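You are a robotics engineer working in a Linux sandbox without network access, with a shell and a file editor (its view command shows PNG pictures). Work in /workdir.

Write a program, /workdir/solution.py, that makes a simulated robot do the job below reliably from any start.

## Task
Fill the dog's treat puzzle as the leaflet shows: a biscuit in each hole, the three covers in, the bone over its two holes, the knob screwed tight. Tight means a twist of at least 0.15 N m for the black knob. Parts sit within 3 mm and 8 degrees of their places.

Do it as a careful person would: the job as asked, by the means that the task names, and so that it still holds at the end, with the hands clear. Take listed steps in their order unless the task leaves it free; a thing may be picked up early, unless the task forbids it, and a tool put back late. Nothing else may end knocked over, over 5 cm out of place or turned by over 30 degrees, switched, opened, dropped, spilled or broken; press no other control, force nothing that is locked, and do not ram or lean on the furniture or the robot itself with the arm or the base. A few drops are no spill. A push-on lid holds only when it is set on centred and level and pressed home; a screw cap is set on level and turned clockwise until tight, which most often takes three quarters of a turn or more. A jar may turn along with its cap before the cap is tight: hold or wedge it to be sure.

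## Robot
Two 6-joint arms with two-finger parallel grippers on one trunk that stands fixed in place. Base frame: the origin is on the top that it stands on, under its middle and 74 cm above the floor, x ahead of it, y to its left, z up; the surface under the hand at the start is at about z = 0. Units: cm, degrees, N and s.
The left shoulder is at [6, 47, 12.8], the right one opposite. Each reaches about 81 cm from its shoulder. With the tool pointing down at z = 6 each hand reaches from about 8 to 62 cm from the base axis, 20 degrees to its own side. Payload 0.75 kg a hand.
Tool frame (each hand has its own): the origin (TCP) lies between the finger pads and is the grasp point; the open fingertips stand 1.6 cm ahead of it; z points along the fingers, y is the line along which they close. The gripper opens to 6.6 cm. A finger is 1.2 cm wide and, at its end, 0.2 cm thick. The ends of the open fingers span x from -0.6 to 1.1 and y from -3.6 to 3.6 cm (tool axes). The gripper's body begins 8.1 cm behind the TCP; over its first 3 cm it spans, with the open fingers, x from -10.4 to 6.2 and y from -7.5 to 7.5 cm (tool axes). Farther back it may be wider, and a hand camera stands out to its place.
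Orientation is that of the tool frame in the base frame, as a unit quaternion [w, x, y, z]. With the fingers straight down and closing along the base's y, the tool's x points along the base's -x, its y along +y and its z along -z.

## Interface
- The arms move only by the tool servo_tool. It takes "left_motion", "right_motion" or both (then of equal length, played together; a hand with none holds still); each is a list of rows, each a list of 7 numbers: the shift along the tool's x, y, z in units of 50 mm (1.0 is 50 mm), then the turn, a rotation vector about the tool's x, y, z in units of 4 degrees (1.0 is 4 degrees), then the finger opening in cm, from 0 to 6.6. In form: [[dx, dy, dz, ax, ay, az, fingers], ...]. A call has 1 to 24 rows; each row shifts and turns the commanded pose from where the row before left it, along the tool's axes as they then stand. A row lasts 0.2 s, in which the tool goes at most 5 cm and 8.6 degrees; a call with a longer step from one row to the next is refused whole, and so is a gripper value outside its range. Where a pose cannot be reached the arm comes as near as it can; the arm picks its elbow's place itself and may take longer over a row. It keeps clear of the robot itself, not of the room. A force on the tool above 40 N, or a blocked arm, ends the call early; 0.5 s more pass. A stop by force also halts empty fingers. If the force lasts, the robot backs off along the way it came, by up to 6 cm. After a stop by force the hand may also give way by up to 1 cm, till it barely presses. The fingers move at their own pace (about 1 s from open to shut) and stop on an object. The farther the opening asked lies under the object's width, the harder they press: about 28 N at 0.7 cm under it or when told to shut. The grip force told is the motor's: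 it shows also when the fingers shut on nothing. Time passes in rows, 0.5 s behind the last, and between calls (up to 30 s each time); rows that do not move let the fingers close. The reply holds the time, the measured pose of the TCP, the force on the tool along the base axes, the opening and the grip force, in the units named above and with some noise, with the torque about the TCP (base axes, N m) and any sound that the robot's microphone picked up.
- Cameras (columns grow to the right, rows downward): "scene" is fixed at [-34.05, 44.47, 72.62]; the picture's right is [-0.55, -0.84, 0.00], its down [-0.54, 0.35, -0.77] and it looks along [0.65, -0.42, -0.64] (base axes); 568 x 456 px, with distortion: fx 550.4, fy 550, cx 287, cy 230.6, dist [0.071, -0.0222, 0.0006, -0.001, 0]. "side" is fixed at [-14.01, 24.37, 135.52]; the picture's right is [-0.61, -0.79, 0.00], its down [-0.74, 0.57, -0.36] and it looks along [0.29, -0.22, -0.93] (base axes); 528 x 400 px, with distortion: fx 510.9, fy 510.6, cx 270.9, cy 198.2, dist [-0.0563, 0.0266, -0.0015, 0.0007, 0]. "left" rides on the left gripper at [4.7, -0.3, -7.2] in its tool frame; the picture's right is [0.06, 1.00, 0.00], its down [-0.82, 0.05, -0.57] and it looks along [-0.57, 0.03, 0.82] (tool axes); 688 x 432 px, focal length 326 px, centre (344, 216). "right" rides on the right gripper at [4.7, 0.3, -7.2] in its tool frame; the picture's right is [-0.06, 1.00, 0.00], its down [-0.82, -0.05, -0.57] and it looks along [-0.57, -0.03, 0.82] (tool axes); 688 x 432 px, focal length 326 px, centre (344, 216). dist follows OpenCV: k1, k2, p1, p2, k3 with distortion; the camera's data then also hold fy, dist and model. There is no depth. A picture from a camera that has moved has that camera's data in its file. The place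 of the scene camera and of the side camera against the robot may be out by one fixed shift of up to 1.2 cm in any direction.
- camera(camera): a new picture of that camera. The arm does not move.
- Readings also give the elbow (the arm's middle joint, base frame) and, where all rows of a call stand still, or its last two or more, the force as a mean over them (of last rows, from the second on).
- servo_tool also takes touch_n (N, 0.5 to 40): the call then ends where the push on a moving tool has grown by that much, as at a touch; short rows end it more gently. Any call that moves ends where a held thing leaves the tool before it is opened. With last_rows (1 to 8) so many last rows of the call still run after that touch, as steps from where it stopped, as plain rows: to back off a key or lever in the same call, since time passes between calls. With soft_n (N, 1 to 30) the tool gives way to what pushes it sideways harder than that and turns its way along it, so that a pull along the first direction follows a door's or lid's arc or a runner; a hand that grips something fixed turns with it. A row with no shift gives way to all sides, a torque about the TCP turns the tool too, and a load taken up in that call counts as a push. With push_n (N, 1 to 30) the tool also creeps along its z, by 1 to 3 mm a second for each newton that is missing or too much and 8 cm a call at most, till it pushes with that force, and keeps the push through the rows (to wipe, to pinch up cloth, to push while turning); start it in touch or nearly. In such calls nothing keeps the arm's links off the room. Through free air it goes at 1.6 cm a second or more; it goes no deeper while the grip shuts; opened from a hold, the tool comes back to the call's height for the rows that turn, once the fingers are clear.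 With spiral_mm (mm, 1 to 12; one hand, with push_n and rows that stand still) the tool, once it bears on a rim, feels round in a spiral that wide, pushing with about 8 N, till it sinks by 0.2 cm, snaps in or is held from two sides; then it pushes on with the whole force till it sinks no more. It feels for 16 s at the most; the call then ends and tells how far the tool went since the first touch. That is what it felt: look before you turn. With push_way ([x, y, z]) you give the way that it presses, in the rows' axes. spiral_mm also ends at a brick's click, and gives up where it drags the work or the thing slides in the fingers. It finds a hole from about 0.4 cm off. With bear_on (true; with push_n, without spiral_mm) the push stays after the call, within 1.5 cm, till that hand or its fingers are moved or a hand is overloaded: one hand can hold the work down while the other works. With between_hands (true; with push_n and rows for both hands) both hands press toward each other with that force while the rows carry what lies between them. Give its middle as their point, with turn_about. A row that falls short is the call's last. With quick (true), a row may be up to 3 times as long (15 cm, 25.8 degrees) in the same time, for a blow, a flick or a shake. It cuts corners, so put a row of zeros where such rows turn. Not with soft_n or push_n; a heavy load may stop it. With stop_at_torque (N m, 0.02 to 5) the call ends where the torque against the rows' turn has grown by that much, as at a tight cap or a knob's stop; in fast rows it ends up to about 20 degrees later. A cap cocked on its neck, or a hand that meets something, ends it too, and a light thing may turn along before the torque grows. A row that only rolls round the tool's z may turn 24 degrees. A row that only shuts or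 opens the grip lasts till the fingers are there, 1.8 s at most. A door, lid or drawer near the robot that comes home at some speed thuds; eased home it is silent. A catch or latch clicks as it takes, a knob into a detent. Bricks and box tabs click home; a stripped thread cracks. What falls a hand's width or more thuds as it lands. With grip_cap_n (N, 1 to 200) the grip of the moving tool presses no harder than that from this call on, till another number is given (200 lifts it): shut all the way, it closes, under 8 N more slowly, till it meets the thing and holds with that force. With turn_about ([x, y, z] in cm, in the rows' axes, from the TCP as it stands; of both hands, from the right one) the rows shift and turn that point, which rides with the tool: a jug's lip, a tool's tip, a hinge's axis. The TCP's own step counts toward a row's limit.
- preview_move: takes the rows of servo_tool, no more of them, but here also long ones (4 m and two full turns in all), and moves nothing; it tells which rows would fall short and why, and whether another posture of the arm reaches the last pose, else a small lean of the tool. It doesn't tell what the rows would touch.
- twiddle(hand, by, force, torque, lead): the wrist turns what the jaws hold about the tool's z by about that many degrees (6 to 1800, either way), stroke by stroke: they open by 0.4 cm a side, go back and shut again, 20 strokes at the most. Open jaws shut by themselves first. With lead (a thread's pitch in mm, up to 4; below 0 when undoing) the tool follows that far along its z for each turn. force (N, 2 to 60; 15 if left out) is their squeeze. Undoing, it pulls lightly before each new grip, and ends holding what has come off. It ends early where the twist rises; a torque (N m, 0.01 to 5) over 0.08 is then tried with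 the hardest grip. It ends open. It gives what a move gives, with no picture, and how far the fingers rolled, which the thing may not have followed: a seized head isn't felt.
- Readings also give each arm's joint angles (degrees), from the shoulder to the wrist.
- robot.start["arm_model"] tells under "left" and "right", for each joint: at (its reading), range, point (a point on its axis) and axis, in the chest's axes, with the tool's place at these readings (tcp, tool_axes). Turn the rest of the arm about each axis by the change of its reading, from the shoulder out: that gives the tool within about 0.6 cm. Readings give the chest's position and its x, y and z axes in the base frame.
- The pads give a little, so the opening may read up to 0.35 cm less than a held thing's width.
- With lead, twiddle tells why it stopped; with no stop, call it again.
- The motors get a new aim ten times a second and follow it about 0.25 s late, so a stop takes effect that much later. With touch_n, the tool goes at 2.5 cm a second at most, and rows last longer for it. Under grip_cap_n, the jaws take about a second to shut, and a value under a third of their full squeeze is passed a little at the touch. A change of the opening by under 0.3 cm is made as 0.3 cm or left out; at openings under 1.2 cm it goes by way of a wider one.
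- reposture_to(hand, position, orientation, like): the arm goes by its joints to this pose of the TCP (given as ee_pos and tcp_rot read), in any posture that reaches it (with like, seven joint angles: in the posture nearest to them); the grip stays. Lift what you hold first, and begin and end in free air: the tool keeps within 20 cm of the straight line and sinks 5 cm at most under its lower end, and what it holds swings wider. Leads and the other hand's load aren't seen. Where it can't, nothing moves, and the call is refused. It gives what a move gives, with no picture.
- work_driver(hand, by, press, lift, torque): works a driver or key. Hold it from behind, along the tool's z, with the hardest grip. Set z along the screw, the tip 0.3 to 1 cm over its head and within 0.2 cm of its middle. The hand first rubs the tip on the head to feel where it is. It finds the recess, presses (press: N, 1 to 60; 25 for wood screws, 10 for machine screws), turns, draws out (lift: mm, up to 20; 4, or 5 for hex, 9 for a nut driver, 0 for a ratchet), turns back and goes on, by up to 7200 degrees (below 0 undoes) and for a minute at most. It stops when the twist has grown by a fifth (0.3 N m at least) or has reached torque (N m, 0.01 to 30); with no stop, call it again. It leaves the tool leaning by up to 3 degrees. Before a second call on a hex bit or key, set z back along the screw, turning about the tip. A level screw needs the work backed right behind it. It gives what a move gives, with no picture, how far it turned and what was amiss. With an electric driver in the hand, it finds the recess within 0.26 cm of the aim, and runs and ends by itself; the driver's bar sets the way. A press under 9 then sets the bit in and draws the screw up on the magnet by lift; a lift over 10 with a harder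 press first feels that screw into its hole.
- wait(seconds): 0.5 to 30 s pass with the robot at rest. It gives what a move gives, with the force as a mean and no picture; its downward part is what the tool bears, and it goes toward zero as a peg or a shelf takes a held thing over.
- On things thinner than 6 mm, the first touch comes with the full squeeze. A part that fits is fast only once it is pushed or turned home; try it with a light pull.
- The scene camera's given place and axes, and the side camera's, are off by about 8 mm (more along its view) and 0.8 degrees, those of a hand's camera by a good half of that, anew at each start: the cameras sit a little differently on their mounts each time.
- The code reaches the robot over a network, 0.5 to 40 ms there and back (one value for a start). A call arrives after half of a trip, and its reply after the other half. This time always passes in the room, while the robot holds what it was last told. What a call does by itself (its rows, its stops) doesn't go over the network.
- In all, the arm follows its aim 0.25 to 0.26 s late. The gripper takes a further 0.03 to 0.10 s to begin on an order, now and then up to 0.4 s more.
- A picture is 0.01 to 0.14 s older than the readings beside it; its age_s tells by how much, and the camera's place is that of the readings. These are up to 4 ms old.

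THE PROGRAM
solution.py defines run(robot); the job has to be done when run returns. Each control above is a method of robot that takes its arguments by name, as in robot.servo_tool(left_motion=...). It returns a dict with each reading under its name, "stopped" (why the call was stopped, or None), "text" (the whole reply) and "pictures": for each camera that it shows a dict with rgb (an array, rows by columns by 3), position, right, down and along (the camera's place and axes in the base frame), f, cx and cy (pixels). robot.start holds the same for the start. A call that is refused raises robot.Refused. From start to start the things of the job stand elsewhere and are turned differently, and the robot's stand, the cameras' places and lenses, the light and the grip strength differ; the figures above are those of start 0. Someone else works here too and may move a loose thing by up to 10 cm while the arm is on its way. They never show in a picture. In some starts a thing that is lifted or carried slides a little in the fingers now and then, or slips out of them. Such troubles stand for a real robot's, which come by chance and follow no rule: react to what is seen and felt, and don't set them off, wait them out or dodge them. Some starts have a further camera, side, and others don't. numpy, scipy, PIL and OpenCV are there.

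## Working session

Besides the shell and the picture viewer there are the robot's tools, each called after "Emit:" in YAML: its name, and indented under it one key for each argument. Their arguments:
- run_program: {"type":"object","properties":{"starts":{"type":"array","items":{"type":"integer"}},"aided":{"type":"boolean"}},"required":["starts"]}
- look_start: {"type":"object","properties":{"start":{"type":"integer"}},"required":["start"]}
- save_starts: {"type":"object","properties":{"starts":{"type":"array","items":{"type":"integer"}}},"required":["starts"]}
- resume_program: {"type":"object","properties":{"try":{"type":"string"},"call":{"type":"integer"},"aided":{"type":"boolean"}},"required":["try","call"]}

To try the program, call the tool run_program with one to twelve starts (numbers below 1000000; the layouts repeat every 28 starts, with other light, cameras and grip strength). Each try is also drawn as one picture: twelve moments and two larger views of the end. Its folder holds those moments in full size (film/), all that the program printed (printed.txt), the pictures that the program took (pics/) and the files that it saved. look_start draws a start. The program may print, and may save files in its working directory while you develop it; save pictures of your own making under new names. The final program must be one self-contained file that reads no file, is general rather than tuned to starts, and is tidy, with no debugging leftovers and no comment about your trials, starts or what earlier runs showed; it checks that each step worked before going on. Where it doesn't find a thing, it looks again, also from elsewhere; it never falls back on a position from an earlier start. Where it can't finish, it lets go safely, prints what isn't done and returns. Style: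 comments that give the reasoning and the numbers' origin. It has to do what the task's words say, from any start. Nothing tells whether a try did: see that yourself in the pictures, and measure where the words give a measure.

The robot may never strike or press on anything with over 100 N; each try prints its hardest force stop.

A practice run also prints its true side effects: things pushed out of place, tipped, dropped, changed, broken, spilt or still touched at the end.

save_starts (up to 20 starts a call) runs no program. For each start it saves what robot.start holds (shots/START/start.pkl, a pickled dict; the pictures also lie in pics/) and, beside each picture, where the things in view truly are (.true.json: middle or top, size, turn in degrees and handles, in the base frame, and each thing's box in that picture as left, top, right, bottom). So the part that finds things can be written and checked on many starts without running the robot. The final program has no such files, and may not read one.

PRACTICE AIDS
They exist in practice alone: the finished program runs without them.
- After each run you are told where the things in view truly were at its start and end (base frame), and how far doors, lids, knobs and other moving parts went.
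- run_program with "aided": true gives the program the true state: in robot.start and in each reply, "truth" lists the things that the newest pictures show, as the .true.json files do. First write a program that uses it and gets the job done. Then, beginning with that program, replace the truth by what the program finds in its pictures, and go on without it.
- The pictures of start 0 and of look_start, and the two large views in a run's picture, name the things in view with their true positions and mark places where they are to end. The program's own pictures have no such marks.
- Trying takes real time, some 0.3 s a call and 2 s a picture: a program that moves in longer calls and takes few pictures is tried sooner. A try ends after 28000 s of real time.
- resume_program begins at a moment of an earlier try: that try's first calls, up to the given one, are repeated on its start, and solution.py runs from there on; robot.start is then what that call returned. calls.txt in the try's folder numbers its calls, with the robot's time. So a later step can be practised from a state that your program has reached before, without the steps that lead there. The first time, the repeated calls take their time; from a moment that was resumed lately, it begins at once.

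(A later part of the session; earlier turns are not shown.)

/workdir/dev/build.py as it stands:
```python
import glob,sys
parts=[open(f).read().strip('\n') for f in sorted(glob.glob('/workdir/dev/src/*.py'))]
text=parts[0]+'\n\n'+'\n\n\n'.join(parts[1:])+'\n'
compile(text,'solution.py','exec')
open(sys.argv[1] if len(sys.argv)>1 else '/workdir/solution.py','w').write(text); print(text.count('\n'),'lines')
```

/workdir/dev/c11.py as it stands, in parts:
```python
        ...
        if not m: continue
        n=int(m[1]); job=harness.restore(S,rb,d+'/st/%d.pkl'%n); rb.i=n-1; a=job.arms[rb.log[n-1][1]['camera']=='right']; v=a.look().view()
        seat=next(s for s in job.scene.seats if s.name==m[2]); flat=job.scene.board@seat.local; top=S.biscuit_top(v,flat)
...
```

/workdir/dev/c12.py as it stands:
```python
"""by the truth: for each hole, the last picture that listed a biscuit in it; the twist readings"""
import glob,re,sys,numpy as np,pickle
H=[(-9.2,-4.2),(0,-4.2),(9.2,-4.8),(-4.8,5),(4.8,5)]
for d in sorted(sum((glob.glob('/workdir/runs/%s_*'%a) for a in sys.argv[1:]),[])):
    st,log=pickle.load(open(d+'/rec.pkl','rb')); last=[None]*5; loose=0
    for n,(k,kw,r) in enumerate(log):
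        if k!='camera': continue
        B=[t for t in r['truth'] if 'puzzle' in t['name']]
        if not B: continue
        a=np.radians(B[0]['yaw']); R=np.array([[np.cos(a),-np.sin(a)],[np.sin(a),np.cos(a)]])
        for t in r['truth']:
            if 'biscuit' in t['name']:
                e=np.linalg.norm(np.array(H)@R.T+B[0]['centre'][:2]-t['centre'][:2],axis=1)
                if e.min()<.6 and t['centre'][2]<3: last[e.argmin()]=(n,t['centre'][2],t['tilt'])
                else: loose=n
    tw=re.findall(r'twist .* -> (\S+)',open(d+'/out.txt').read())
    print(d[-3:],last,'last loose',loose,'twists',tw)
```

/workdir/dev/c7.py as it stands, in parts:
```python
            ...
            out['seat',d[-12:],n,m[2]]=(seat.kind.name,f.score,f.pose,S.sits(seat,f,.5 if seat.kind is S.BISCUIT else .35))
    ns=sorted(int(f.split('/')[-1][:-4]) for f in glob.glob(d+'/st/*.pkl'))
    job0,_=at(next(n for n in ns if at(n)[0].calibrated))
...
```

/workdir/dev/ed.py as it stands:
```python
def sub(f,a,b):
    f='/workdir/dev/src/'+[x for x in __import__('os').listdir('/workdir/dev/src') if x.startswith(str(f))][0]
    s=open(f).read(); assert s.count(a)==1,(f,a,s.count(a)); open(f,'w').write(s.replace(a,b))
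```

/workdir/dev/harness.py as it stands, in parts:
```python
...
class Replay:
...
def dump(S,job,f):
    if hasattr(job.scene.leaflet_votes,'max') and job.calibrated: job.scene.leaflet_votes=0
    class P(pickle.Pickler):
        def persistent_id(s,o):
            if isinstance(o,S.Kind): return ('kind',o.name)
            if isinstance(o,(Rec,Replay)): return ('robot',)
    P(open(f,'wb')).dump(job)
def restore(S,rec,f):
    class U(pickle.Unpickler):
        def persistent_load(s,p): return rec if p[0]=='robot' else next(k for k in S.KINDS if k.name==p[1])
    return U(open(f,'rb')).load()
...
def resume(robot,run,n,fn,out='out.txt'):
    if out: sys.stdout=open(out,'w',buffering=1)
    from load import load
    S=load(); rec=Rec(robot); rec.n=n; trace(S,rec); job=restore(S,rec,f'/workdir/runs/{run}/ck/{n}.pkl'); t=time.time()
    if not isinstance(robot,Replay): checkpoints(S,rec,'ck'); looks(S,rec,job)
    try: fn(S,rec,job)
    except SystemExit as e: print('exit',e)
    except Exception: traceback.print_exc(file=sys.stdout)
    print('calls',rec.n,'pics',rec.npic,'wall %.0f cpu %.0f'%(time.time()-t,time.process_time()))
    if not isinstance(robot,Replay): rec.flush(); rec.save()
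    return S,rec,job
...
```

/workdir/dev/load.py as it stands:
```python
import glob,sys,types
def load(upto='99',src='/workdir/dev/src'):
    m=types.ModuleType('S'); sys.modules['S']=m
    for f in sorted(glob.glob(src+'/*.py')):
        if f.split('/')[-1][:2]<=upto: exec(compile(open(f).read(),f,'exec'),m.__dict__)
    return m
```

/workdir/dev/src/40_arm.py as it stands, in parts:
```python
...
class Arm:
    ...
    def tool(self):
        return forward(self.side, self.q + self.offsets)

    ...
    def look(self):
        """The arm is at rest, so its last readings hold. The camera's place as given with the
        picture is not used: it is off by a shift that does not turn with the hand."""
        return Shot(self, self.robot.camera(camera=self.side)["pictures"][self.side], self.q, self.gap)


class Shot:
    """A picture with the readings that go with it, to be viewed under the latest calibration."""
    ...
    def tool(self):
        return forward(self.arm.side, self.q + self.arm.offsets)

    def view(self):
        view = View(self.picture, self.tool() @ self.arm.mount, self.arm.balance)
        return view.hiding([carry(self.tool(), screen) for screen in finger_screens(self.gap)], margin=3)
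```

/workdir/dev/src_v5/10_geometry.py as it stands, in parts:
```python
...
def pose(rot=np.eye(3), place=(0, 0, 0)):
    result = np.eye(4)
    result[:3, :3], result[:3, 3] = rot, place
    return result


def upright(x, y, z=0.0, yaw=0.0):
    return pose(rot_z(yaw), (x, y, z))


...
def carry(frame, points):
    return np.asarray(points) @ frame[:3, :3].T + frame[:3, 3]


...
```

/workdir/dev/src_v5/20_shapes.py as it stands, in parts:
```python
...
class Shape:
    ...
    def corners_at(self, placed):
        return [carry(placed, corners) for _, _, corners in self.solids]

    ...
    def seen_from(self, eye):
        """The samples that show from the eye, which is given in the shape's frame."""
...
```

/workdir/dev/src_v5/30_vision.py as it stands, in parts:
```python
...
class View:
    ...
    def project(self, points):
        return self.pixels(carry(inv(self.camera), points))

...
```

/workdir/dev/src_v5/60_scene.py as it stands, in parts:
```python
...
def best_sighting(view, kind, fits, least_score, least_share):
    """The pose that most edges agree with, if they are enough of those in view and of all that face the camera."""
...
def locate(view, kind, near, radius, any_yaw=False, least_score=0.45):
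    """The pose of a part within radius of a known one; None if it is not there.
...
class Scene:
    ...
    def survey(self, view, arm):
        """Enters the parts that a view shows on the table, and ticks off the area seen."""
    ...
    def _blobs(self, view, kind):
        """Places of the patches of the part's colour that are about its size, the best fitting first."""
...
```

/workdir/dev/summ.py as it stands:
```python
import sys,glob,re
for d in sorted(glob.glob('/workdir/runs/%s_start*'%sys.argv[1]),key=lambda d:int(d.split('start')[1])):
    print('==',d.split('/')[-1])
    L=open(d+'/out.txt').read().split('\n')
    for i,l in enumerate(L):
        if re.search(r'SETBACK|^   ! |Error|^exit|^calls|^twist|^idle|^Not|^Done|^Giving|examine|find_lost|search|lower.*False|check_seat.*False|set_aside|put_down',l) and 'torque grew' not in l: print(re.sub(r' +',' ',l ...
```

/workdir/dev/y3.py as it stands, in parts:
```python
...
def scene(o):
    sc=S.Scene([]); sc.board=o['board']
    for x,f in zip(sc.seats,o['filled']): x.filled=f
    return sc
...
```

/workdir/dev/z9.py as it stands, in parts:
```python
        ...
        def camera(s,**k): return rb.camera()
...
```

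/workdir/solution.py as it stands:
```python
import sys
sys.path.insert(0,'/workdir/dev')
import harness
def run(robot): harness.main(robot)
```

```bash
cd /workdir/dev; cat > c13.py <<'E'
"""all survey sightings with scores, true or false; usage c13.py glob out.pkl"""
import sys,glob,re,pickle,numpy as np,harness
from load import load
S=load(); out=[]; last=[None]
B=S.best_sighting
def bs(view,kind,fits,ls,sh):
    r=B(view,kind,fits,ls,sh)
    if r is not None:
        f=max(fits,key=lambda f:f.count*f.score); facing=len(kind.shape.seen_from(S.carry(S.inv(f.pose),view.camera[:3,3]))["point"])
        # share of the silhouette that has the kind's colour
        m=np.zeros(view.free.shape,np.uint8)
        for c in kind.shape.corners_at(f.pose): S.cv2.fillConvexPoly(m,S.cv2.convexHull(np.round(view.project(c)).astype(np.int32)),1)
        m=(S.cv2.erode(m,np.ones((3,3)))>0); fr=m&(view.free>0)
        last.append(dict(kind=kind.name,score=f.score,share=f.count/facing,pose=f.pose,dist=np.linalg.norm(f.pose[:3,3]-view.camera[:3,3]),col=view.maps[kind.colour][fr].mean() if fr.any() else 0,free=fr.sum()/max(m.sum(),1)))
    return r
S.best_sighting=bs
for d in sorted(sum((glob.glob('/workdir/runs/'+g) for g in sys.argv[1].split(',')),[])):
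    rb=harness.Replay(d)
    def at(n):
        job=harness.restore(S,rb,d+'/st/%d.pkl'%n); rb.i=n-1
        return job,job.arms[rb.log[n-1][1]['camera']=='right'].look()
    ns=sorted(int(f.split('/')[-1][:-4]) for f in glob.glob(d+'/st/*.pkl'))
    job0,_=at(next(n for n in ns if at(n)[0].calibrated))
    T=[(t['name'],np.array(t['centre'])) for r in [rb.start]+[l[2] for l in rb.log] for t in r.get('truth',[]) or []]
    for n in ns:
        job,sh=at(n)
        if job.held is not None or job.scene.seats[-1].filled or sh.tool()[2,3]<7.5: continue
        if not job.calibrated:
            a=job0.arms[sh.arm.side=='right']; sh=S.Shot(a,sh.picture,sh.q,sh.gap); job=job0; job.scene.loose=[]
        del last[:]; job.scene.fallen.clear(); job.scene.survey(sh.view(),sh.arm)
        for s in last:
            s['miss']=min([np.linalg.norm(c[:2]-s['pose'][:2,3]) for nm,c in T if s['kind'] in nm],default=99); s['run']=d.split('/')[-1].replace('_start','.'); s['n']=n; out.append(s)
pickle.dump(out,open(sys.argv[2],'wb'))
E
(OMP_NUM_THREADS=1 timeout 550 python c13.py '045_*,041_*' /tmp/s1.pkl & OMP_NUM_THREADS=1 timeout 550 python c13.py '042_*,040_start31[2-6]' /tmp/s2.pkl; wait); python - <<'E'
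import pickle,numpy as np
o=pickle.load(open('/tmp/s1.pkl','rb'))+pickle.load(open('/tmp/s2.pkl','rb'))
for k in sorted({s['kind'] for s in o}):
    t=[s for s in o if s['kind']==k and s['miss']<1.5]
    print(k,len(t),{f:np.round(np.percentile([s[f] for s in t],[0,1,5,50]),2).tolist() for f in ('score','share','col','free')})
for s in o:
    if s['miss']>=1.5: print(s['run'],s['n'],s['kind'],np.round(s['pose'][:3,3],1),{f:round(float(s[f]),2) for f in ('score','share','col','free','dist','miss')})
E
```

```text
biscuit 943 {'score': [0.58, 0.63, 0.68, 0.84], 'share': [0.3, 0.31, 0.38, 0.6], 'col': [0.36, 0.44, 0.56, 0.81], 'free': [0.41, 0.6, 0.81, 1.0]}
bone 320 {'score': [0.59, 0.63, 0.68, 0.9], 'share': [0.31, 0.33, 0.38, 0.7], 'col': [0.53, 0.62, 0.69, 0.9], 'free': [0.35, 0.4, 0.57, 1.0]}
knob 272 {'score': [0.64, 0.69, 0.82, 0.92], 'share': [0.3, 0.32, 0.44, 0.71], 'col': [0.75, 0.86, 0.91, 0.98], 'free': [0.3, 0.49, 0.79, 1.0]}
round cover 228 {'score': [0.78, 0.84, 0.89, 0.96], 'share': [0.31, 0.33, 0.36, 0.73], 'col': [0.49, 0.5, 0.58, 0.71], 'free': [0.39, 0.43, 0.63, 1.0]}
square cover 160 {'score': [0.78, 0.81, 0.86, 0.95], 'share': [0.31, 0.34, 0.4, 0.72], 'col': [0.63, 0.63, 0.65, 0.74], 'free': [0.48, 0.5, 0.65, 1.0]}
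triangle cover 216 {'score': [0.73, 0.8, 0.84, 0.95], 'share': [0.3, 0.31, 0.34, 0.74], 'col': [0.19, 0.31, 0.44, 0.68], 'free': [0.35, 0.44, 0.57, 1.0]}
041.320 37 knob [38.  42.8 -0.1] {'score': 0.64, 'share': 0.41, 'col': 0.54, 'free': 0.97, 'dist': 52.38, 'miss': 36.54}
045.320 307 knob [43.3 -8.1 -0. ] {'score': 0.69, 'share': 0.31, 'col': 0.71, 'free': 0.54, 'dist': 34.41, 'miss': 14.46}
045.406 25 knob [17.5 43.4 -0.1] {'score': 0.6, 'share': 0.32, 'col': 0.5, 'free': 0.86, 'dist': 57.09, 'miss': 33.75}
040.312 71 biscuit [30.1 25.4  0.1] {'score': 0.83, 'share': 0.61, 'col': 0.49, 'free': 1.0, 'dist': 52.31, 'miss': 2.33}
042.337 29 knob [28.3 38.6 -0.1] {'score': 0.58, 'share': 0.42, 'col': 0.28, 'free': 1.0, 'dist': 60.33, 'miss': 30.49}
042.340 63 biscuit [30.2 26.2 -0. ] {'score': 0.87, 'share': 0.63, 'col': 0.61, 'free': 1.0, 'dist': 53.69, 'miss': 1.64}
042.346 8 triangle cover [ 33.9 -28.   -0.1] {'score': 1.0, 'share': 0.42, 'col': 0.77, 'free': 0.66, 'dist': 49.45, 'miss': 1.53}
042.346 37 biscuit [41.7 36.1 -0.4] {'score': 0.94, 'share': 0.66, 'col': 0.49, 'free': 1.0, 'dist': 57.59, 'miss': 1.58}
042.347 32 knob [40.5 28.3 -0. ] {'score': 0.65, 'share': 0.3, 'col': 0.35, 'free': 0.71, 'dist': 48.85, 'miss': 36.49}
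```

```bash
cd /workdir/dev; grep -c "least_score=0.58" src/60_scene.py; python - <<'E'
from ed import sub
sub(60,'''        for kind in KINDS:
            for place in self._blobs(view, kind) if kind not in self.fallen else ():
                found = locate(view, kind, upright(*place[:2]), 0.5 + 0.4 * kind.radius, any_yaw=True, least_score=0.58)
''','''        for kind in KINDS:
            least_score = 0.72 if kind is KNOB else 0.58  # dark corners pass for the knob with up to 0.7
            for place in self._blobs(view, kind) if kind not in self.fallen else ():
                found = locate(view, kind, upright(*place[:2]), 0.5 + 0.4 * kind.radius, True, least_score)
''')
E
sed -i 's/found = locate(view, kind, upright(\*place\[:2\]), 0.5 + 0.4 \* kind.radius, True, least_score)/found = locate(view, kind, upright(*place[:2]), 0.5 + 0.4 * kind.radius, any_yaw=True, least_score=least)/; s/            least_score = 0.72 if/            least = 0.72 if/' src/60_scene.py; grep -n "least = 0.72" -A3 src/60_scene.py; awk 'length>120 {print FILENAME": "FNR}' src/*.py; head -3 ../solution.py
```

```text
1
213:            least = 0.72 if kind is KNOB else 0.58  # dark corners pass for the knob with up to 0.7
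214-            for place in self._blobs(view, kind) if kind not in self.fallen else ():
215-                found = locate(view, kind, upright(*place[:2]), 0.5 + 0.4 * kind.radius, any_yaw=True, least_score=least)
216-                if found is not None:
src/60_scene.py: 215
import sys
sys.path.insert(0,'/workdir/dev')
import harness
```

```bash
cd /workdir/dev; python - <<'E'
from ed import sub
sub(60,'''                found = locate(view, kind, upright(*place[:2]), 0.5 + 0.4 * kind.radius, any_yaw=True, least_score=least)
''','''                found = locate(view, kind, upright(*place[:2]), 0.5 + 0.4 * kind.radius, any_yaw=True, least=least)
''')
sub(60,'def locate(view, kind, near, radius, any_yaw=False, least_score=0.45):','def locate(view, kind, near, radius, any_yaw=False, least=0.45):')
sub(60,'return best_sighting(view, kind, fits, least_score, 0.3)','return best_sighting(view, kind, fits, least, 0.3)')
E
grep -n "least_score" src/*.py; awk 'length>120 {print FILENAME": "FNR}' src/*.py; python -c "
from load import load
S=load(); print('ok')"
```

```text
src/60_scene.py:58:def best_sighting(view, kind, fits, least_score, least_share):
src/60_scene.py:61:    if best is None or best.score < least_score:
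src/80_job.py:13:def sits(seat, miss, least_score):
src/80_job.py:17:    return (miss.score > least_score and norm(miss.pose[:2, 3]) < 0.5 and miss.pose[2, 3] < 1.0
ok
```

```bash
cd /workdir/dev; python - <<'E'
from ed import sub
sub(60,'''                found = locate(view, kind, upright(*place[:2]), 0.5 + 0.4 * kind.radius, any_yaw=True, least=least)
''','''                found = locate(view, kind, upright(*place[:2]), radius, any_yaw=True, least_score=least_score)
''')
sub(60,'''            least = 0.72 if kind is KNOB''','''            radius = 0.5 + 0.4 * kind.radius
            least_score = 0.72 if kind is KNOB''')
sub(60,'any_yaw=False, least=0.45):','any_yaw=False, least_score=0.45):')
sub(60,'return best_sighting(view, kind, fits, least, 0.3)','return best_sighting(view, kind, fits, least_score, 0.3)')
E
sed -n 210,222p src/60_scene.py; awk 'length>120 {print FILENAME": "FNR}' src/*.py; python -c "
from load import load
S=load(); print('ok')"
```

```text
        self._widen_area(view)
        view = view.hiding(solids_of(thing for thing in self.loose if lean_of(thing.pose) > 1))
        for kind in KINDS:
            radius = 0.5 + 0.4 * kind.radius
            least_score = 0.72 if kind is KNOB else 0.58  # dark corners pass for the knob with up to 0.7
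            for place in self._blobs(view, kind) if kind not in self.fallen else ():
                found = locate(view, kind, upright(*place[:2]), radius, any_yaw=True, least_score=least_score)
                if found is not None:
                    self.enter(kind, levelled(found))
                    if kind is not BISCUIT:  # a cover's handle might pass for a biscuit, the bone's hole for the knob
                        view = view.hiding(kind.shape.corners_at(found), 0)

    def suspects(self, view, arm, kind):
ok
```

Emit:
run_program:
  starts: [406,409,95,500,501,502,503,504]
  aided: true

```text
start 406: the program ran to its end; ended at 716 s after 461 calls; force stops 0; side effects: none; picture: runs/046_start406/film.png
truly, at the start (base frame, cm): treat puzzle board middle [25.3, 12.3, 3.2], turned -92.0 degrees; round dog biscuit middle [18.2, 44.9, 0.8], turned -94.0 degrees; round dog biscuit middle [16.9, 39.7, 0.8], turned 126.0 degrees; round dog biscuit middle [6.0, 19.8, 0.8], turned -153.0 degrees; round dog biscuit middle [12.6, 32.4, 0.8], turned -23.0 degrees; round dog biscuit middle [21.5, 33.0, 0.8], turned -85.0 degrees; round cover middle [10.5, 13.1, 1.7], turned 176.0 degrees; square cover middle [24.4, -24.4, 1.7], turned 12.0 degrees; triangle cover middle [29.2, -13.7, 1.7], turned -51.0 degrees; wooden bone middle [24.8, 44.4, 0.8], turned -90.0 degrees; black knob middle [5.8, -25.3, 1.1], turned -6.0 degrees
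truly, at the end (base frame, cm): treat puzzle board middle [25.3, 12.4, 3.2], turned -92.0 degrees; round dog biscuit middle [30.1, 7.4, 1.8], turned -144.0 degrees; round dog biscuit middle [30.4, 17.0, 1.8], turned 118.0 degrees; round dog biscuit middle [20.1, 3.3, 1.8], turned -172.0 degrees; round dog biscuit middle [21.4, 21.7, 1.8], turned -14.0 degrees; round dog biscuit middle [21.0, 12.6, 1.8], turned -105.0 degrees; round cover middle [21.4, 21.7, 4.4], turned -166.0 degrees; square cover middle [21.1, 12.5, 4.4], turned -1.0 degrees; triangle cover middle [20.7, 3.2, 4.4], turned -92.0 degrees; wooden bone middle [30.3, 12.2, 4.3], turned -92.0 degrees; black knob middle [30.3, 12.2, 6.1], turned 162.0 degrees; leaflet middle [56.1, 13.4, 13.3], turned -88.0 degrees

start 409: the program ran to its end; ended at 703 s after 441 calls; force stops 0; side effects: none; picture: runs/046_start409/film.png
truly, at the start (base frame, cm): treat puzzle board middle [28.3, 5.4, 3.2], turned 1.0 degrees; round dog biscuit middle [51.5, 34.0, 0.8], turned -86.0 degrees; round dog biscuit middle [9.0, 24.0, 0.8], turned -180.0 degrees; round dog biscuit middle [44.0, 31.0, 0.8], turned 50.0 degrees; round dog biscuit middle [20.3, 28.4, 0.8], turned 98.0 degrees; round dog biscuit middle [39.4, 39.5, 0.8], turned 165.0 degrees; round cover middle [35.7, -19.3, 1.7], turned -77.0 degrees; square cover middle [33.2, -38.4, 1.7], turned -54.0 degrees; triangle cover middle [17.8, -18.8, 1.7], turned 114.0 degrees; wooden bone middle [35.9, 27.6, 0.8], turned -100.0 degrees; black knob middle [49.9, -30.7, 1.1], turned 32.0 degrees; leaflet middle [58.6, 2.8, 13.3], turned -99.0 degrees
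truly, at the end (base frame, cm): treat puzzle board middle [28.3, 5.4, 3.2], turned 1.0 degrees; round dog biscuit middle [28.3, 1.3, 1.8], turned -154.0 degrees; round dog biscuit middle [33.0, 10.6, 1.8], turned -149.0 degrees; round dog biscuit middle [37.6, 0.8, 1.8], turned 12.0 degrees; round dog biscuit middle [23.4, 10.3, 1.8], turned 77.0 degrees; round dog biscuit middle [19.2, 1.0, 1.8], turned 95.0 degrees; round cover middle [19.1, 1.0, 4.4], turned -15.0 degrees; square cover middle [28.4, 1.3, 4.4], turned 1.0 degrees; triangle cover middle [37.2, 0.6, 4.4], turned 122.0 degrees; wooden bone middle [28.2, 10.4, 4.3], turned 1.0 degrees; black knob middle [28.1, 10.4, 6.1], turned 2.0 degrees

start 95: the program ran to its end; ended at 653 s after 420 calls; force stops 0; side effects: none; picture: runs/046_start95/film.png
truly, at the start (base frame, cm): treat puzzle board middle [28.2, -7.4, 3.2], turned -92.0 degrees; round dog biscuit middle [48.3, 1.3, 0.8], turned 29.0 degrees; round dog biscuit middle [19.0, 11.5, 0.8], turned 13.0 degrees; round dog biscuit middle [40.2, 16.8, 0.8], turned 67.0 degrees; round dog biscuit middle [16.8, 33.9, 0.8], turned 170.0 degrees; round dog biscuit middle [35.1, 16.7, 0.8], turned -129.0 degrees; round cover middle [44.9, -22.7, 1.7], turned -147.0 degrees; square cover middle [7.2, -15.8, 1.7], turned 133.0 degrees; triangle cover middle [25.8, -44.7, 1.7], turned 65.0 degrees; wooden bone middle [36.8, 29.2, 0.8], turned 10.0 degrees; black knob middle [33.3, -31.3, 1.1], turned 11.0 degrees; leaflet middle [62.4, -8.3, 13.3], turned -89.0 degrees
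truly, at the end (base frame, cm): treat puzzle board middle [27.9, -7.8, 3.2], turned -94.0 degrees; round dog biscuit middle [33.2, -3.3, 1.8], turned 12.0 degrees; round dog biscuit middle [32.7, -12.9, 1.8], turned -167.0 degrees; round dog biscuit middle [23.7, -7.4, 1.8], turned -152.0 degrees; round cover middle [24.3, 1.7, 4.4], turned -110.0 degrees; square cover middle [23.7, -7.5, 4.4], turned 86.0 degrees; triangle cover middle [22.3, -17.0, 4.4], turned 147.0 degrees; wooden bone middle [32.9, -8.0, 4.3], turned -93.0 degrees; black knob middle [32.9, -8.1, 6.1], turned 18.0 degrees; leaflet middle [62.4, -8.3, 13.3], turned -89.0 degrees

start 500: the program ran to its end; ended at 753 s after 480 calls; force stops 0; side effects: none; picture: runs/046_start500/film.png
truly, at the start (base frame, cm): treat puzzle board middle [23.1, -3.1, 3.2], turned 88.0 degrees; round dog biscuit middle [35.8, 16.8, 0.8], turned 110.0 degrees; round dog biscuit middle [4.6, 26.9, 0.8], turned 177.0 degrees; round dog biscuit middle [-1.1, 9.5, 0.8], turned -162.0 degrees; round dog biscuit middle [26.7, 26.2, 0.8], turned -49.0 degrees; round dog biscuit middle [40.9, 22.0, 0.8], turned 160.0 degrees; round cover middle [22.1, -27.8, 1.7], turned 132.0 degrees; square cover middle [28.5, -36.3, 1.7], turned 6.0 degrees; triangle cover middle [34.3, -25.0, 1.7], turned 180.0 degrees; wooden bone middle [25.7, 36.8, 0.8], turned -12.0 degrees; black knob middle [21.7, -44.0, 1.1], turned -20.0 degrees; leaflet middle [57.0, -6.7, 13.3], turned -94.0 degrees
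truly, at the end (base frame, cm): treat puzzle board middle [23.0, -3.1, 3.2], turned 88.0 degrees; round dog biscuit middle [26.9, -12.4, 1.8], turned 91.0 degrees; round dog biscuit middle [28.1, 5.9, 1.8], turned -155.0 degrees; round dog biscuit middle [18.1, 1.7, 1.8], turned 35.0 degrees; round dog biscuit middle [17.8, -7.8, 1.8], turned -92.0 degrees; round dog biscuit middle [27.2, -3.3, 1.8], turned 137.0 degrees; round cover middle [27.0, -12.5, 4.4], turned 141.0 degrees; square cover middle [27.2, -3.2, 4.4], turned 90.0 degrees; triangle cover middle [28.3, 5.6, 4.4], turned -152.0 degrees; wooden bone middle [18.1, -3.0, 4.3], turned -91.0 degrees; black knob middle [18.0, -3.0, 6.1], turned 28.0 degrees; leaflet middle [57.0, -6.7, 13.3], turned -94.0 degrees

start 501: the program ran to its end; ended at 741 s after 423 calls; force stops 0; side effects: none; picture: runs/046_start501/film.png
truly, at the start (base frame, cm): treat puzzle board middle [23.4, -10.4, 3.2], turned -87.0 degrees; round dog biscuit middle [43.1, -2.8, 0.8], turned 137.0 degrees; round dog biscuit middle [7.2, 4.1, 0.8], turned 90.0 degrees; round dog biscuit middle [6.8, -13.6, 0.8], turned 125.0 degrees; round dog biscuit middle [13.6, 18.1, 0.8], turned 87.0 degrees; round dog biscuit middle [20.8, 12.7, 0.8], turned -30.0 degrees; round cover middle [32.0, -33.6, 1.7], turned 145.0 degrees; square cover middle [38.9, -53.1, 1.7], turned 0.0 degrees; triangle cover middle [12.8, -34.6, 1.7], turned 32.0 degrees; wooden bone middle [34.1, 24.4, 0.8], turned 21.0 degrees; black knob middle [30.4, -43.6, 1.1], turned 172.0 degrees
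truly, at the end (base frame, cm): treat puzzle board middle [23.3, -10.6, 3.2], turned -87.0 degrees; round dog biscuit middle [18.9, -20.0, 1.8], turned 38.0 degrees; round dog biscuit middle [28.6, -15.1, 1.8], turned 125.0 degrees; round dog biscuit middle [19.1, -10.9, 1.8], turned 84.0 degrees; round dog biscuit middle [18.8, -1.6, 1.8], turned 90.0 degrees; round dog biscuit middle [28.0, -5.5, 1.8], turned -31.0 degrees; round cover middle [18.7, -1.6, 4.4], turned -171.0 degrees; square cover middle [19.1, -10.9, 4.4], turned 93.0 degrees; triangle cover middle [18.8, -19.6, 4.4], turned 32.0 degrees; wooden bone middle [28.4, -10.5, 4.3], turned -87.0 degrees; black knob middle [28.3, -10.4, 6.1], turned -159.0 degrees; leaflet middle [57.3, -4.0, 13.3], turned -88.0 degrees

start 502: the program ran to its end; ended at 710 s after 448 calls; force stops 0; side effects: none; picture: runs/046_start502/film.png
truly, at the start (base frame, cm): treat puzzle board middle [35.5, 6.6, 3.2], turned 98.0 degrees; round dog biscuit middle [18.9, 2.6, 0.8], turned -42.0 degrees; round dog biscuit middle [12.6, 34.2, 0.8], turned 111.0 degrees; round dog biscuit middle [18.4, 28.8, 0.8], turned -175.0 degrees; round dog biscuit middle [12.7, -1.7, 0.8], turned 155.0 degrees; round dog biscuit middle [34.9, 25.2, 0.8], turned 174.0 degrees; round cover middle [44.1, -19.6, 1.7], turned 38.0 degrees; square cover middle [33.9, -15.6, 1.7], turned -100.0 degrees; triangle cover middle [15.8, -27.5, 1.7], turned -56.0 degrees; wooden bone middle [34.0, 43.4, 0.8], turned -15.0 degrees; black knob middle [51.8, -20.3, 1.1], turned -28.0 degrees; leaflet middle [61.2, 10.9, 13.3], turned -89.0 degrees
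truly, at the end (base frame, cm): treat puzzle board middle [35.0, 6.9, 3.2], turned 96.0 degrees; round dog biscuit middle [39.2, 7.4, 1.8], turned -23.0 degrees; round dog biscuit middle [29.6, 11.0, 1.8], turned 117.0 degrees; round dog biscuit middle [30.6, 1.7, 1.8], turned 172.0 degrees; round dog biscuit middle [40.0, -1.9, 1.8], turned 92.0 degrees; round dog biscuit middle [38.9, 16.5, 1.8], turned 169.0 degrees; round cover middle [40.1, -1.8, 4.4], turned 44.0 degrees; square cover middle [39.2, 7.3, 4.4], turned -84.0 degrees; triangle cover middle [39.1, 16.2, 4.4], turned -144.0 degrees; wooden bone middle [30.0, 6.4, 4.3], turned -85.0 degrees; black knob middle [30.1, 6.4, 6.1], turned -11.0 degrees; leaflet middle [61.2, 10.9, 13.3], turned -89.0 degrees

start 503: the program ran to its end; ended at 847 s after 506 calls; force stops 0; side effects: none; picture: runs/046_start503/film.png
truly, at the start (base frame, cm): treat puzzle board middle [26.9, 3.2, 3.2], turned -29.0 degrees; round dog biscuit middle [35.1, 36.0, 0.8], turned 112.0 degrees; round dog biscuit middle [26.2, 25.5, 0.8], turned 155.0 degrees; round dog biscuit middle [41.6, 27.7, 0.8], turned -170.0 degrees; round dog biscuit middle [15.3, 29.3, 0.8], turned 161.0 degrees; round dog biscuit middle [8.0, 29.8, 0.8], turned 11.0 degrees; round cover middle [17.9, -20.8, 1.7], turned -3.0 degrees; square cover middle [27.3, -18.1, 1.7], turned 121.0 degrees; triangle cover middle [36.7, -32.6, 1.7], turned 137.0 degrees; wooden bone middle [45.2, 43.3, 0.8], turned -119.0 degrees; black knob middle [27.4, -39.8, 1.1], turned 121.0 degrees; leaflet middle [59.7, 5.2, 13.3], turned -80.0 degrees
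truly, at the end (base frame, cm): treat puzzle board middle [26.9, 3.2, 3.2], turned -29.0 degrees; round dog biscuit middle [25.2, 9.9, 1.8], turned 136.0 degrees; round dog biscuit middle [33.5, 5.3, 1.8], turned 160.0 degrees; round dog biscuit middle [16.8, 4.0, 1.8], turned 155.0 degrees; round dog biscuit middle [25.0, -0.4, 1.8], turned 32.0 degrees; round cover middle [16.9, 4.0, 4.4], turned 8.0 degrees; square cover middle [24.9, -0.4, 4.4], turned 151.0 degrees; triangle cover middle [32.9, -5.8, 4.4], turned -149.0 degrees; wooden bone middle [29.4, 7.6, 4.3], turned 151.0 degrees; black knob middle [29.3, 7.6, 6.1], turned 98.0 degrees

start 504: the program ran to its end; ended at 646 s after 422 calls; force stops 0; side effects: none; picture: runs/046_start504/film.png
truly, at the start (base frame, cm): treat puzzle board middle [32.6, 2.9, 3.2], turned -102.0 degrees; round dog biscuit middle [52.0, 29.5, 0.8], turned -111.0 degrees; round dog biscuit middle [13.4, 14.2, 0.8], turned -65.0 degrees; round dog biscuit middle [18.0, 32.0, 0.8], turned 168.0 degrees; round dog biscuit middle [44.4, 29.8, 0.8], turned 33.0 degrees; round dog biscuit middle [10.6, 27.5, 0.8], turned -10.0 degrees; round cover middle [43.7, -20.1, 1.7], turned 164.0 degrees; square cover middle [17.7, -19.0, 1.7], turned -106.0 degrees; triangle cover middle [27.4, -31.3, 1.7], turned 42.0 degrees; wooden bone middle [31.6, 25.9, 0.8], turned 176.0 degrees; black knob middle [12.5, 2.5, 1.1], turned 104.0 degrees; leaflet middle [61.4, -9.7, 13.3], turned -81.0 degrees
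truly, at the end (base frame, cm): treat puzzle board middle [25.2, -0.4, 3.2], turned -103.0 degrees; round dog biscuit middle [18.5, -8.2, 1.8], turned -165.0 degrees; round dog biscuit middle [23.2, 9.6, 1.8], turned -42.0 degrees; round dog biscuit middle [31.2, 3.2, 1.8], turned 150.0 degrees; round dog biscuit middle [21.1, 0.6, 1.8], turned -17.0 degrees; round dog biscuit middle [28.9, -6.1, 1.8], turned -7.0 degrees; round cover middle [23.1, 9.5, 4.4], turned -160.0 degrees; square cover middle [21.0, 0.5, 4.4], turned -103.0 degrees; triangle cover middle [18.3, -7.8, 4.4], turned 18.0 degrees; wooden bone middle [30.1, -1.5, 4.3], turned 77.0 degrees; black knob middle [30.1, -1.5, 6.1], turned 41.0 degrees; leaflet middle [61.4, -9.7, 13.3], turned -81.0 degrees
```

```bash
cd /workdir/dev; python summ.py 046; OMP_NUM_THREADS=1 python c12.py 046 2>&1 | tail -20; grep -h FALLBACK ../runs/046*/out.txt | wc -l; for r in 042 045 046; do echo $r settle-false $(grep -h "settle.*False" ../runs/${r}_*/out.txt | wc -l) of $(grep -h "settle" ../runs/${r}_*/out.txt | wc -l); done
```

```text
== 046_start95
#94 SETBACK in sight: the biscuit is not where it was
#155 t231 put_down L [14.00 -5.00 0.00|-10.0 0.0]
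Done: all parts sit in their places and the knob is tight.
calls 420 pics 86 wall 1024 cpu 44
== 046_start406
#88 SETBACK in sight: the biscuit is not where it was
#286 t362 search knob [25.06 12.32 3.45]
#321 t433 put_down R [10.00 1.00 0.00|-60.0 0.0]
Done: all parts sit in their places and the knob is tight.
calls 461 pics 96 wall 1070 cpu 55
== 046_start409
#170 SETBACK in sight: the round cover is not where it was
#174 SETBACK in sight: the round cover is not where it was
#202 t271 search square cover [28.36 5.26 3.55]
Done: all parts sit in their places and the knob is tight.
calls 441 pics 91 wall 1082 cpu 49
== 046_start500
#309 t384 search knob [23.58 -3.21 3.49]
Done: all parts sit in their places and the knob is tight.
calls 480 pics 102 wall 1193 cpu 67
== 046_start501
#151 SETBACK in take: there is no room to grip the biscuit this way
#151 t227 find_lost 
#151 t227 search biscuit [ 6.43 4.07 -0.03]
#156 t269 examine biscuit [6.64 4.26 0.8 ] 0
#204 t329 search square cover [ 22.51 -10.48 3.53]
Done: all parts sit in their places and the knob is tight.
calls 423 pics 94 wall 1170 cpu 95
== 046_start502
#220 t294 put_down R [10.00 1.00 0.00|-120.0 0.0]
#259 t345 search bone [35.4 7.04 3.48]
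Done: all parts sit in their places and the knob is tight.
calls 448 pics 98 wall 1095 cpu 57
== 046_start503
#277 t351 search knob [27.25 3.18 3.44]
#326 SETBACK in sight: the knob is not where it was
#328 t471 search knob [27.18 3.23 3.58]
#375 t574 put_down R [10.00 -3.00 0.00|30.0 0.0]
Done: all parts sit in their places and the knob is tight.
calls 506 pics 117 wall 1278 cpu 78
== 046_start504
#229 t303 search triangle cover [24.99 -0.3 3.55]
Done: all parts sit in their places and the knob is tight.
calls 422 pics 83 wall 1024 cpu 43
406 [(459, 1.8, 0), (459, 1.8, 0), (459, 1.8, 0), (459, 1.8, 0), (459, 1.8, 0)] last loose 156 twists ['0.09', '0.47']
409 [(439, 1.8, 0), (439, 1.8, 0), (439, 1.8, 0), (439, 1.8, 0), (439, 1.8, 0)] last loose 158 twists ['0.07', '0.49']
500 [(478, 1.8, 0), (478, 1.8, 0), (478, 1.8, 0), (478, 1.8, 0), (478, 1.8, 0)] last loose 178 twists ['0.08', '0.40']
501 [(421, 1.8, 0), (421, 1.8, 0), (421, 1.8, 0), (421, 1.8, 0), (421, 1.8, 0)] last loose 174 twists ['0.14', '0.47']
502 [(446, 1.8, 0), (446, 1.8, 0), (446, 1.8, 0), (446, 1.8, 0), (446, 1.8, 0)] last loose 143 twists ['0.10', '0.42']
503 [(504, 1.8, 0), (504, 1.8, 0), (504, 1.8, 0), (504, 1.8, 0), (504, 1.8, 0)] last loose 153 twists ['0.12', '0.44']
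504 [(420, 1.8, 0), (420, 1.8, 0), (420, 1.8, 0), (420, 1.8, 0), (420, 1.8, 0)] last loose 157 twists ['0.09', '0.41']
t95 [(418, 1.8, 0), (418, 1.8, 0), (418, 1.8, 0), (418, 1.8, 0), (418, 1.8, 0)] last loose 183 twists ['0.13', '0.47']
0
042 settle-false 23 of 665
045 settle-false 21 of 349
046 settle-false 14 of 444
```

```bash
cd /workdir/dev; for a in 95:94 406:88 409:170 409:174 503:326; do r=${a%:*}; n=${a#*:}; echo "== $a"; awk -F'[# ]' -v n=$n '$2>=n-8 && $2<=n+3' ../runs/046_start$r/out.txt | grep "take\|sight\|new\|plan_fetch" | cut -c1-150; done; grep -n "new knob\|new round" ../runs/046_start503/out.txt ../runs/046_start409/out.txt; OMP_NUM_THREADS=1 python lib.py 046.95:94 046.406:88 046.409:170,174 046.503:326,328
```

```text
== 95:94
#87   plan_fetch biscuit under the triangle cover -> (biscuit[19.16 11.47 -0.14|-0.0 0.0] move(3.5 right tilt 8 turn 70)[23.15 -16.63 1.04|-92.2 0.1] 
#87 t142 take R biscuit[19.16 11.47 -0.14|-0.0 0.0] [0.02 0.10 2.52|80.0 172.0]
#92    new biscuit [17.13 34.70 -0.19|-0.0 0.0]
#92    sight R biscuit[19.16 11.47 -0.14|-0.0 0.0] 2.00 -> None 
#94    new biscuit [21.56 19.07 -0.07|0.0 0.0]
#94 SETBACK in sight: the biscuit is not where it was
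#96   plan_fetch biscuit under the triangle cover -> (biscuit[48.52 1.01 -0.01|0.0 0.0] move(6.8 right tilt 24 turn 100)[23.15 -16.63 1.04|-92.2 0.1] 
#96 t161 take R biscuit[48.52 1.01 -0.01|0.0 0.0] [-0.19 -0.22 2.60|50.0 156.0]
== 406:88
#84   plan_fetch biscuit under the triangle cover -> (biscuit[5.64 20.04 -0.19|0.0 0.0] move(2.6 left tilt 0 turn 110)[19.87 3.22 1.02|-92.1 0.1] True
#84 t141 take L biscuit[5.64 20.04 -0.19|0.0 0.0] [-0.00 -0.30 2.44|0.0 180.0]
#86    sight L biscuit[5.64 20.04 -0.19|0.0 0.0] 2.00 -> None 
#88    new biscuit [11.17 19.51 0.03|-0.0 0.0]
#88 SETBACK in sight: the biscuit is not where it was
#90   plan_fetch biscuit under the triangle cover -> (biscuit[11.17 19.51 0.03|-0.0 0.0] move(2.2 left tilt 0 turn 70)[19.87 3.22 1.02|-92.1 0.1] True
#90 t149 take L biscuit[11.17 19.51 0.03|-0.0 0.0] [0.19 -0.23 2.44|0.0 180.0]
== 409:170
#165   plan_fetch round cover -> (round cover[35.87 -19.40 0.05|0.0 0.0] move(0.0 right tilt 0 turn 30)[19.25 0.90 2.70|1.3 0.0] True) cpu 0.0
#165 t230 take R round cover[35.87 -19.40 0.05|0.0 0.0] [0.23 0.19 3.49|0.0 180.0]
#168    sight R round cover[35.87 -19.40 0.05|0.0 0.0] 2.00 -> None 
#170    new round cover [33.69 -14.01 0.09|-0.0 0.0]
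#170 SETBACK in sight: the round cover is not where it was
#172   plan_fetch round cover -> (round cover[33.69 -14.01 0.09|-0.0 0.0] move(0.1 right tilt 0 turn 350)[19.25 0.90 2.70|1.3 0.0] True) cpu 0.1
#172 t240 take R round cover[33.69 -14.01 0.09|-0.0 0.0] [0.05 0.30 3.49|0.0 180.0]
== 409:174
#168    sight R round cover[35.87 -19.40 0.05|0.0 0.0] 2.00 -> None 
#170    new round cover [33.69 -14.01 0.09|-0.0 0.0]
#170 SETBACK in sight: the round cover is not where it was
#172   plan_fetch round cover -> (round cover[33.69 -14.01 0.09|-0.0 0.0] move(0.1 right tilt 0 turn 350)[19.25 0.90 2.70|1.3 0.0] True) cpu 0.1
#172 t240 take R round cover[33.69 -14.01 0.09|-0.0 0.0] [0.05 0.30 3.49|0.0 180.0]
#174    new round cover [32.34 -10.19 0.10|-0.0 0.0]
#174 SETBACK in sight: the round cover is not where it was
#174   plan_fetch round cover -> (round cover[32.34 -10.19 0.10|-0.0 0.0] move(0.2 right tilt 0 turn 60)[19.25 0.90 2.70|1.3 0.0] True) cpu 0.1
#174 t243 take R round cover[32.34 -10.19 0.10|-0.0 0.0] [0.30 0.05 3.49|0.0 180.0]
#176    sight R round cover[32.34 -10.19 0.10|-0.0 0.0] 2.00 -> None 
== 503:326
#322    new knob [27.58 -39.63 -0.07|0.0 0.0]
#322   plan_fetch knob -> (knob[27.58 -39.63 -0.07|0.0 0.0] move(5.3 right tilt 16 turn 80)[29.63 7.59 5.18|-29.3 0.1] True) cpu 0.2
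#322 t464 take R knob[27.58 -39.63 -0.07|0.0 0.0] [-0.09 -0.03 2.68|20.0 164.0]
#324    sight R knob[27.58 -39.63 -0.07|0.0 0.0] 2.00 -> None 
#326 SETBACK in sight: the knob is not where it was
../runs/046_start503/out.txt:54:#42    new round cover [18.18 -20.87 -0.17|-0.0 0.0]
../runs/046_start503/out.txt:292:#322    new knob [27.58 -39.63 -0.07|0.0 0.0]
../runs/046_start503/out.txt:313:#366    new knob [22.01 -46.52 -0.08|-0.0 0.0]
../runs/046_start503/out.txt:326:#387    new knob [10.09 -2.88 0.02|30.0 0.3]
../runs/046_start409/out.txt:58:#40    new round cover [35.78 -19.54 -0.09|0.0 0.0]
../runs/046_start409/out.txt:59:#40    new knob [49.80 -30.76 -0.04|-0.0 0.0]
../runs/046_start409/out.txt:190:#170    new round cover [33.69 -14.01 0.09|-0.0 0.0]
../runs/046_start409/out.txt:195:#174    new round cover [32.34 -10.19 0.10|-0.0 0.0]Traceback (most recent call last):
  File "/workdir/dev/lib.py", line 21, in <module>
    ims=[over(a.split(':')[0],int(n)) for a in sys.argv[1:] for n in a.split(':')[1].split(',')]
         ~~~~^^^^^^^^^^^^^^^^^^^^^^^^
  File "/workdir/dev/lib.py", line 14, in over
    job,sh=at(run,n); v=sh.view(); sc=job.scene; items=[]
           ~~^^^^^^^
  File "/workdir/dev/lib.py", line 9, in at
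    rb=rep(run); job=harness.restore(S,rb,rb.d+'/st/%d.pkl'%n); rb.i=n-1
                     ~~~~~~~~~~~~~~~^^^^^^^^^^^^^^^^^^^^^^^^^^
  File "/workdir/dev/harness.py", line 90, in restore
    return U(open(f,'rb')).load()
             ~~~~^^^^^^^^
FileNotFoundError: [Errno 2] No such file or directory: '/workdir/runs/046_start503/st/328.pkl'
```

View /workdir/view/m1.png

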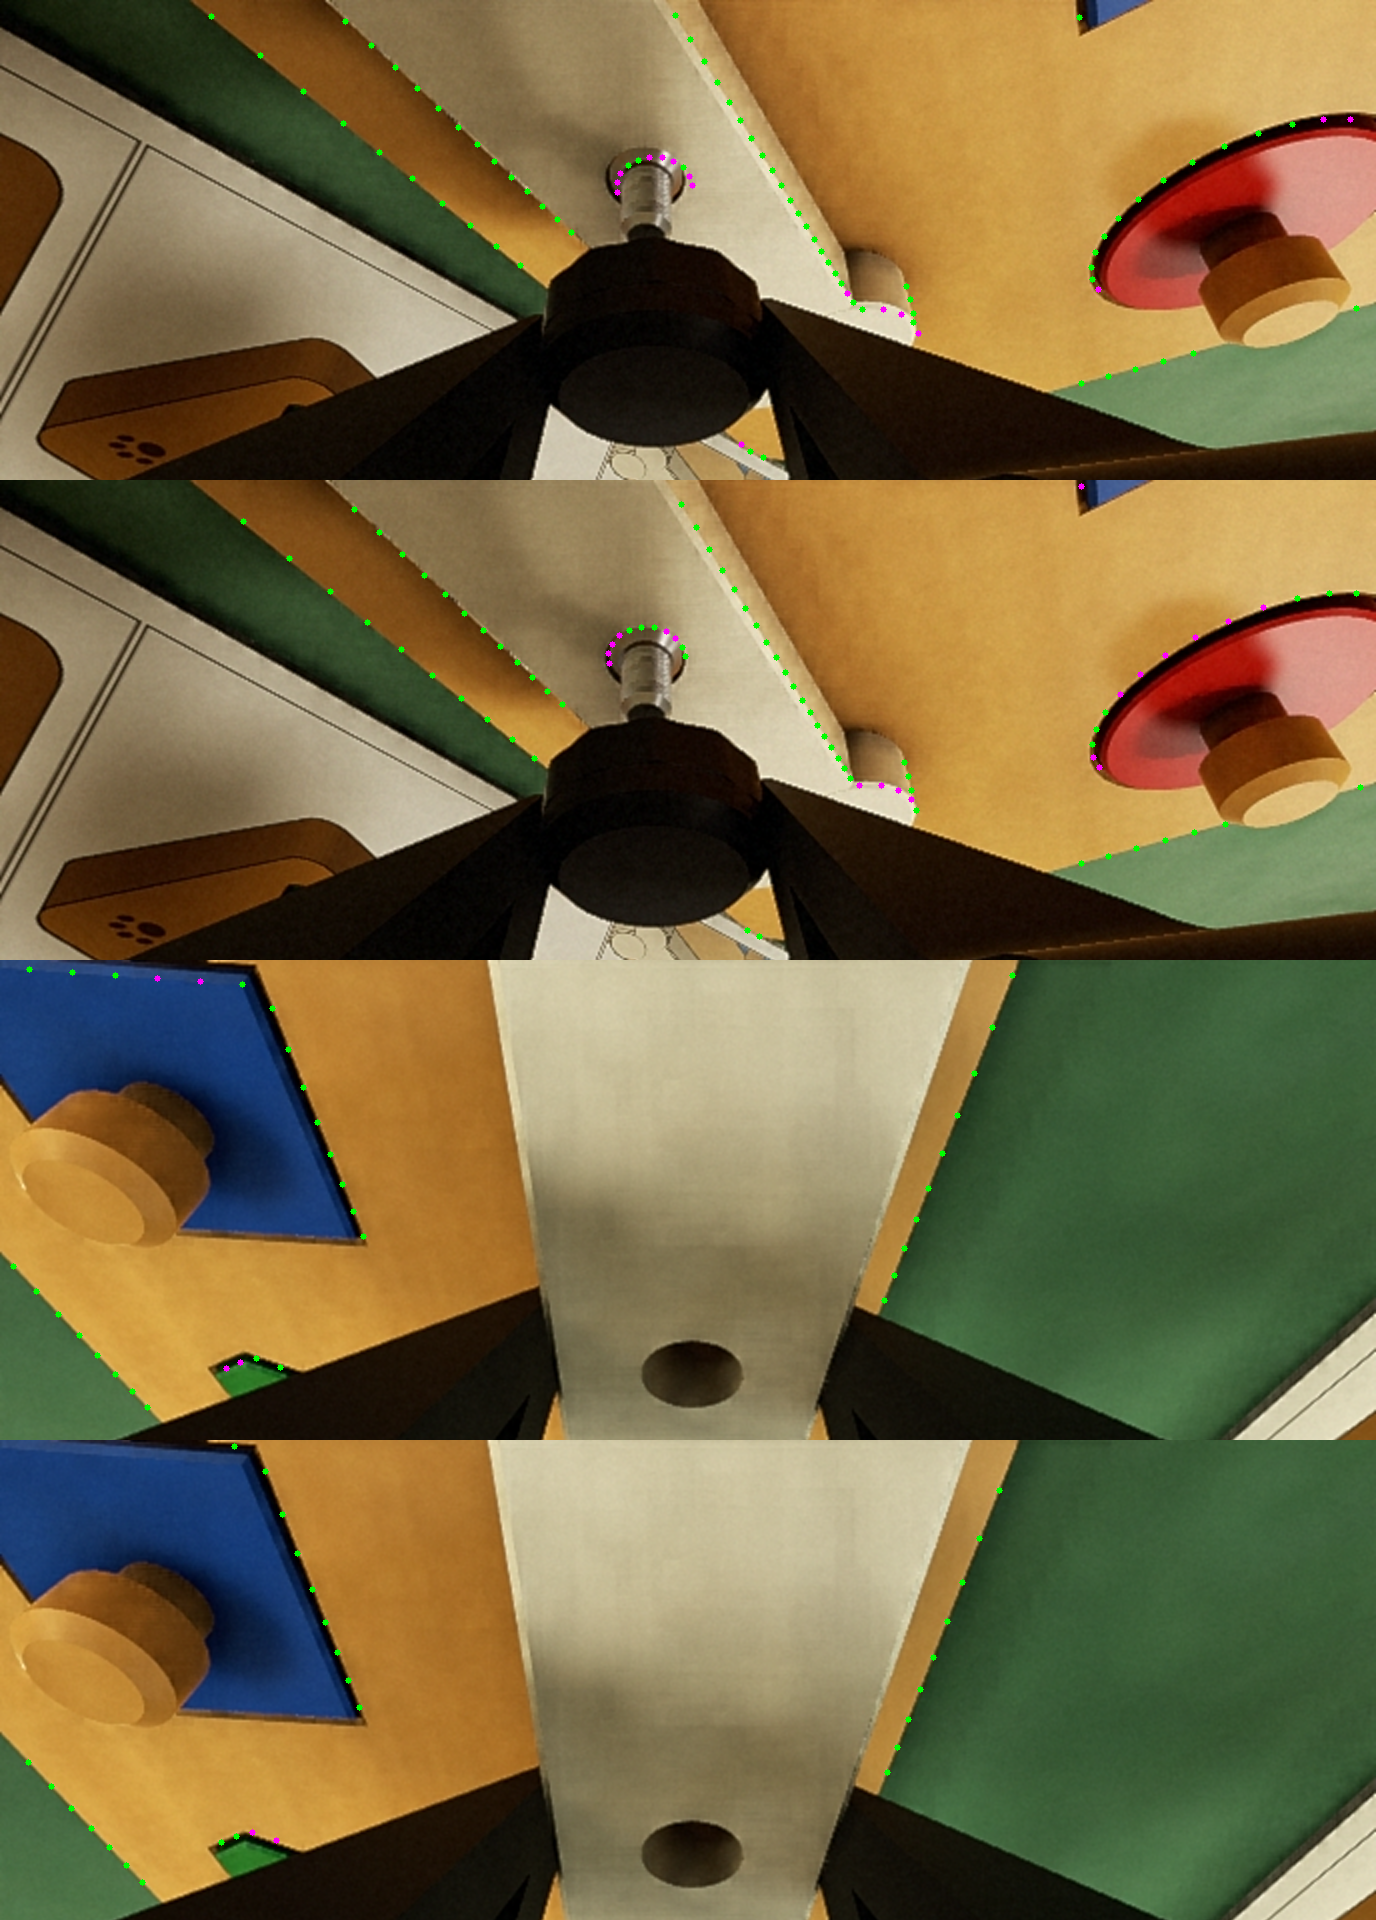

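```bash
cd /workdir/dev; python build.py; cd ..; wc -l solution.py; awk 'length>120' solution.py | wc -l; python -m pyflakes solution.py 2>&1 | head; grep -n "open(\|pickle\|truth\|/workdir\|import " solution.py; grep -n -i "trial\|\brun [0-9]\|start [0-9]\|debug" solution.py; cp solution.py dev/sol_v3.py
```

```text
2291 lines
2291 solution.py
0
python3.13: No module named pyflakes
13:import collections
14:import copy
15:import functools
16:import itertools
18:import cv2
19:import numpy as np
20:from numpy.linalg import inv, norm
21:from scipy.interpolate import RegularGridInterpolator
22:from scipy.ndimage import convolve1d
23:from scipy.optimize import least_squares
24:from scipy.spatial.transform import Rotation
```

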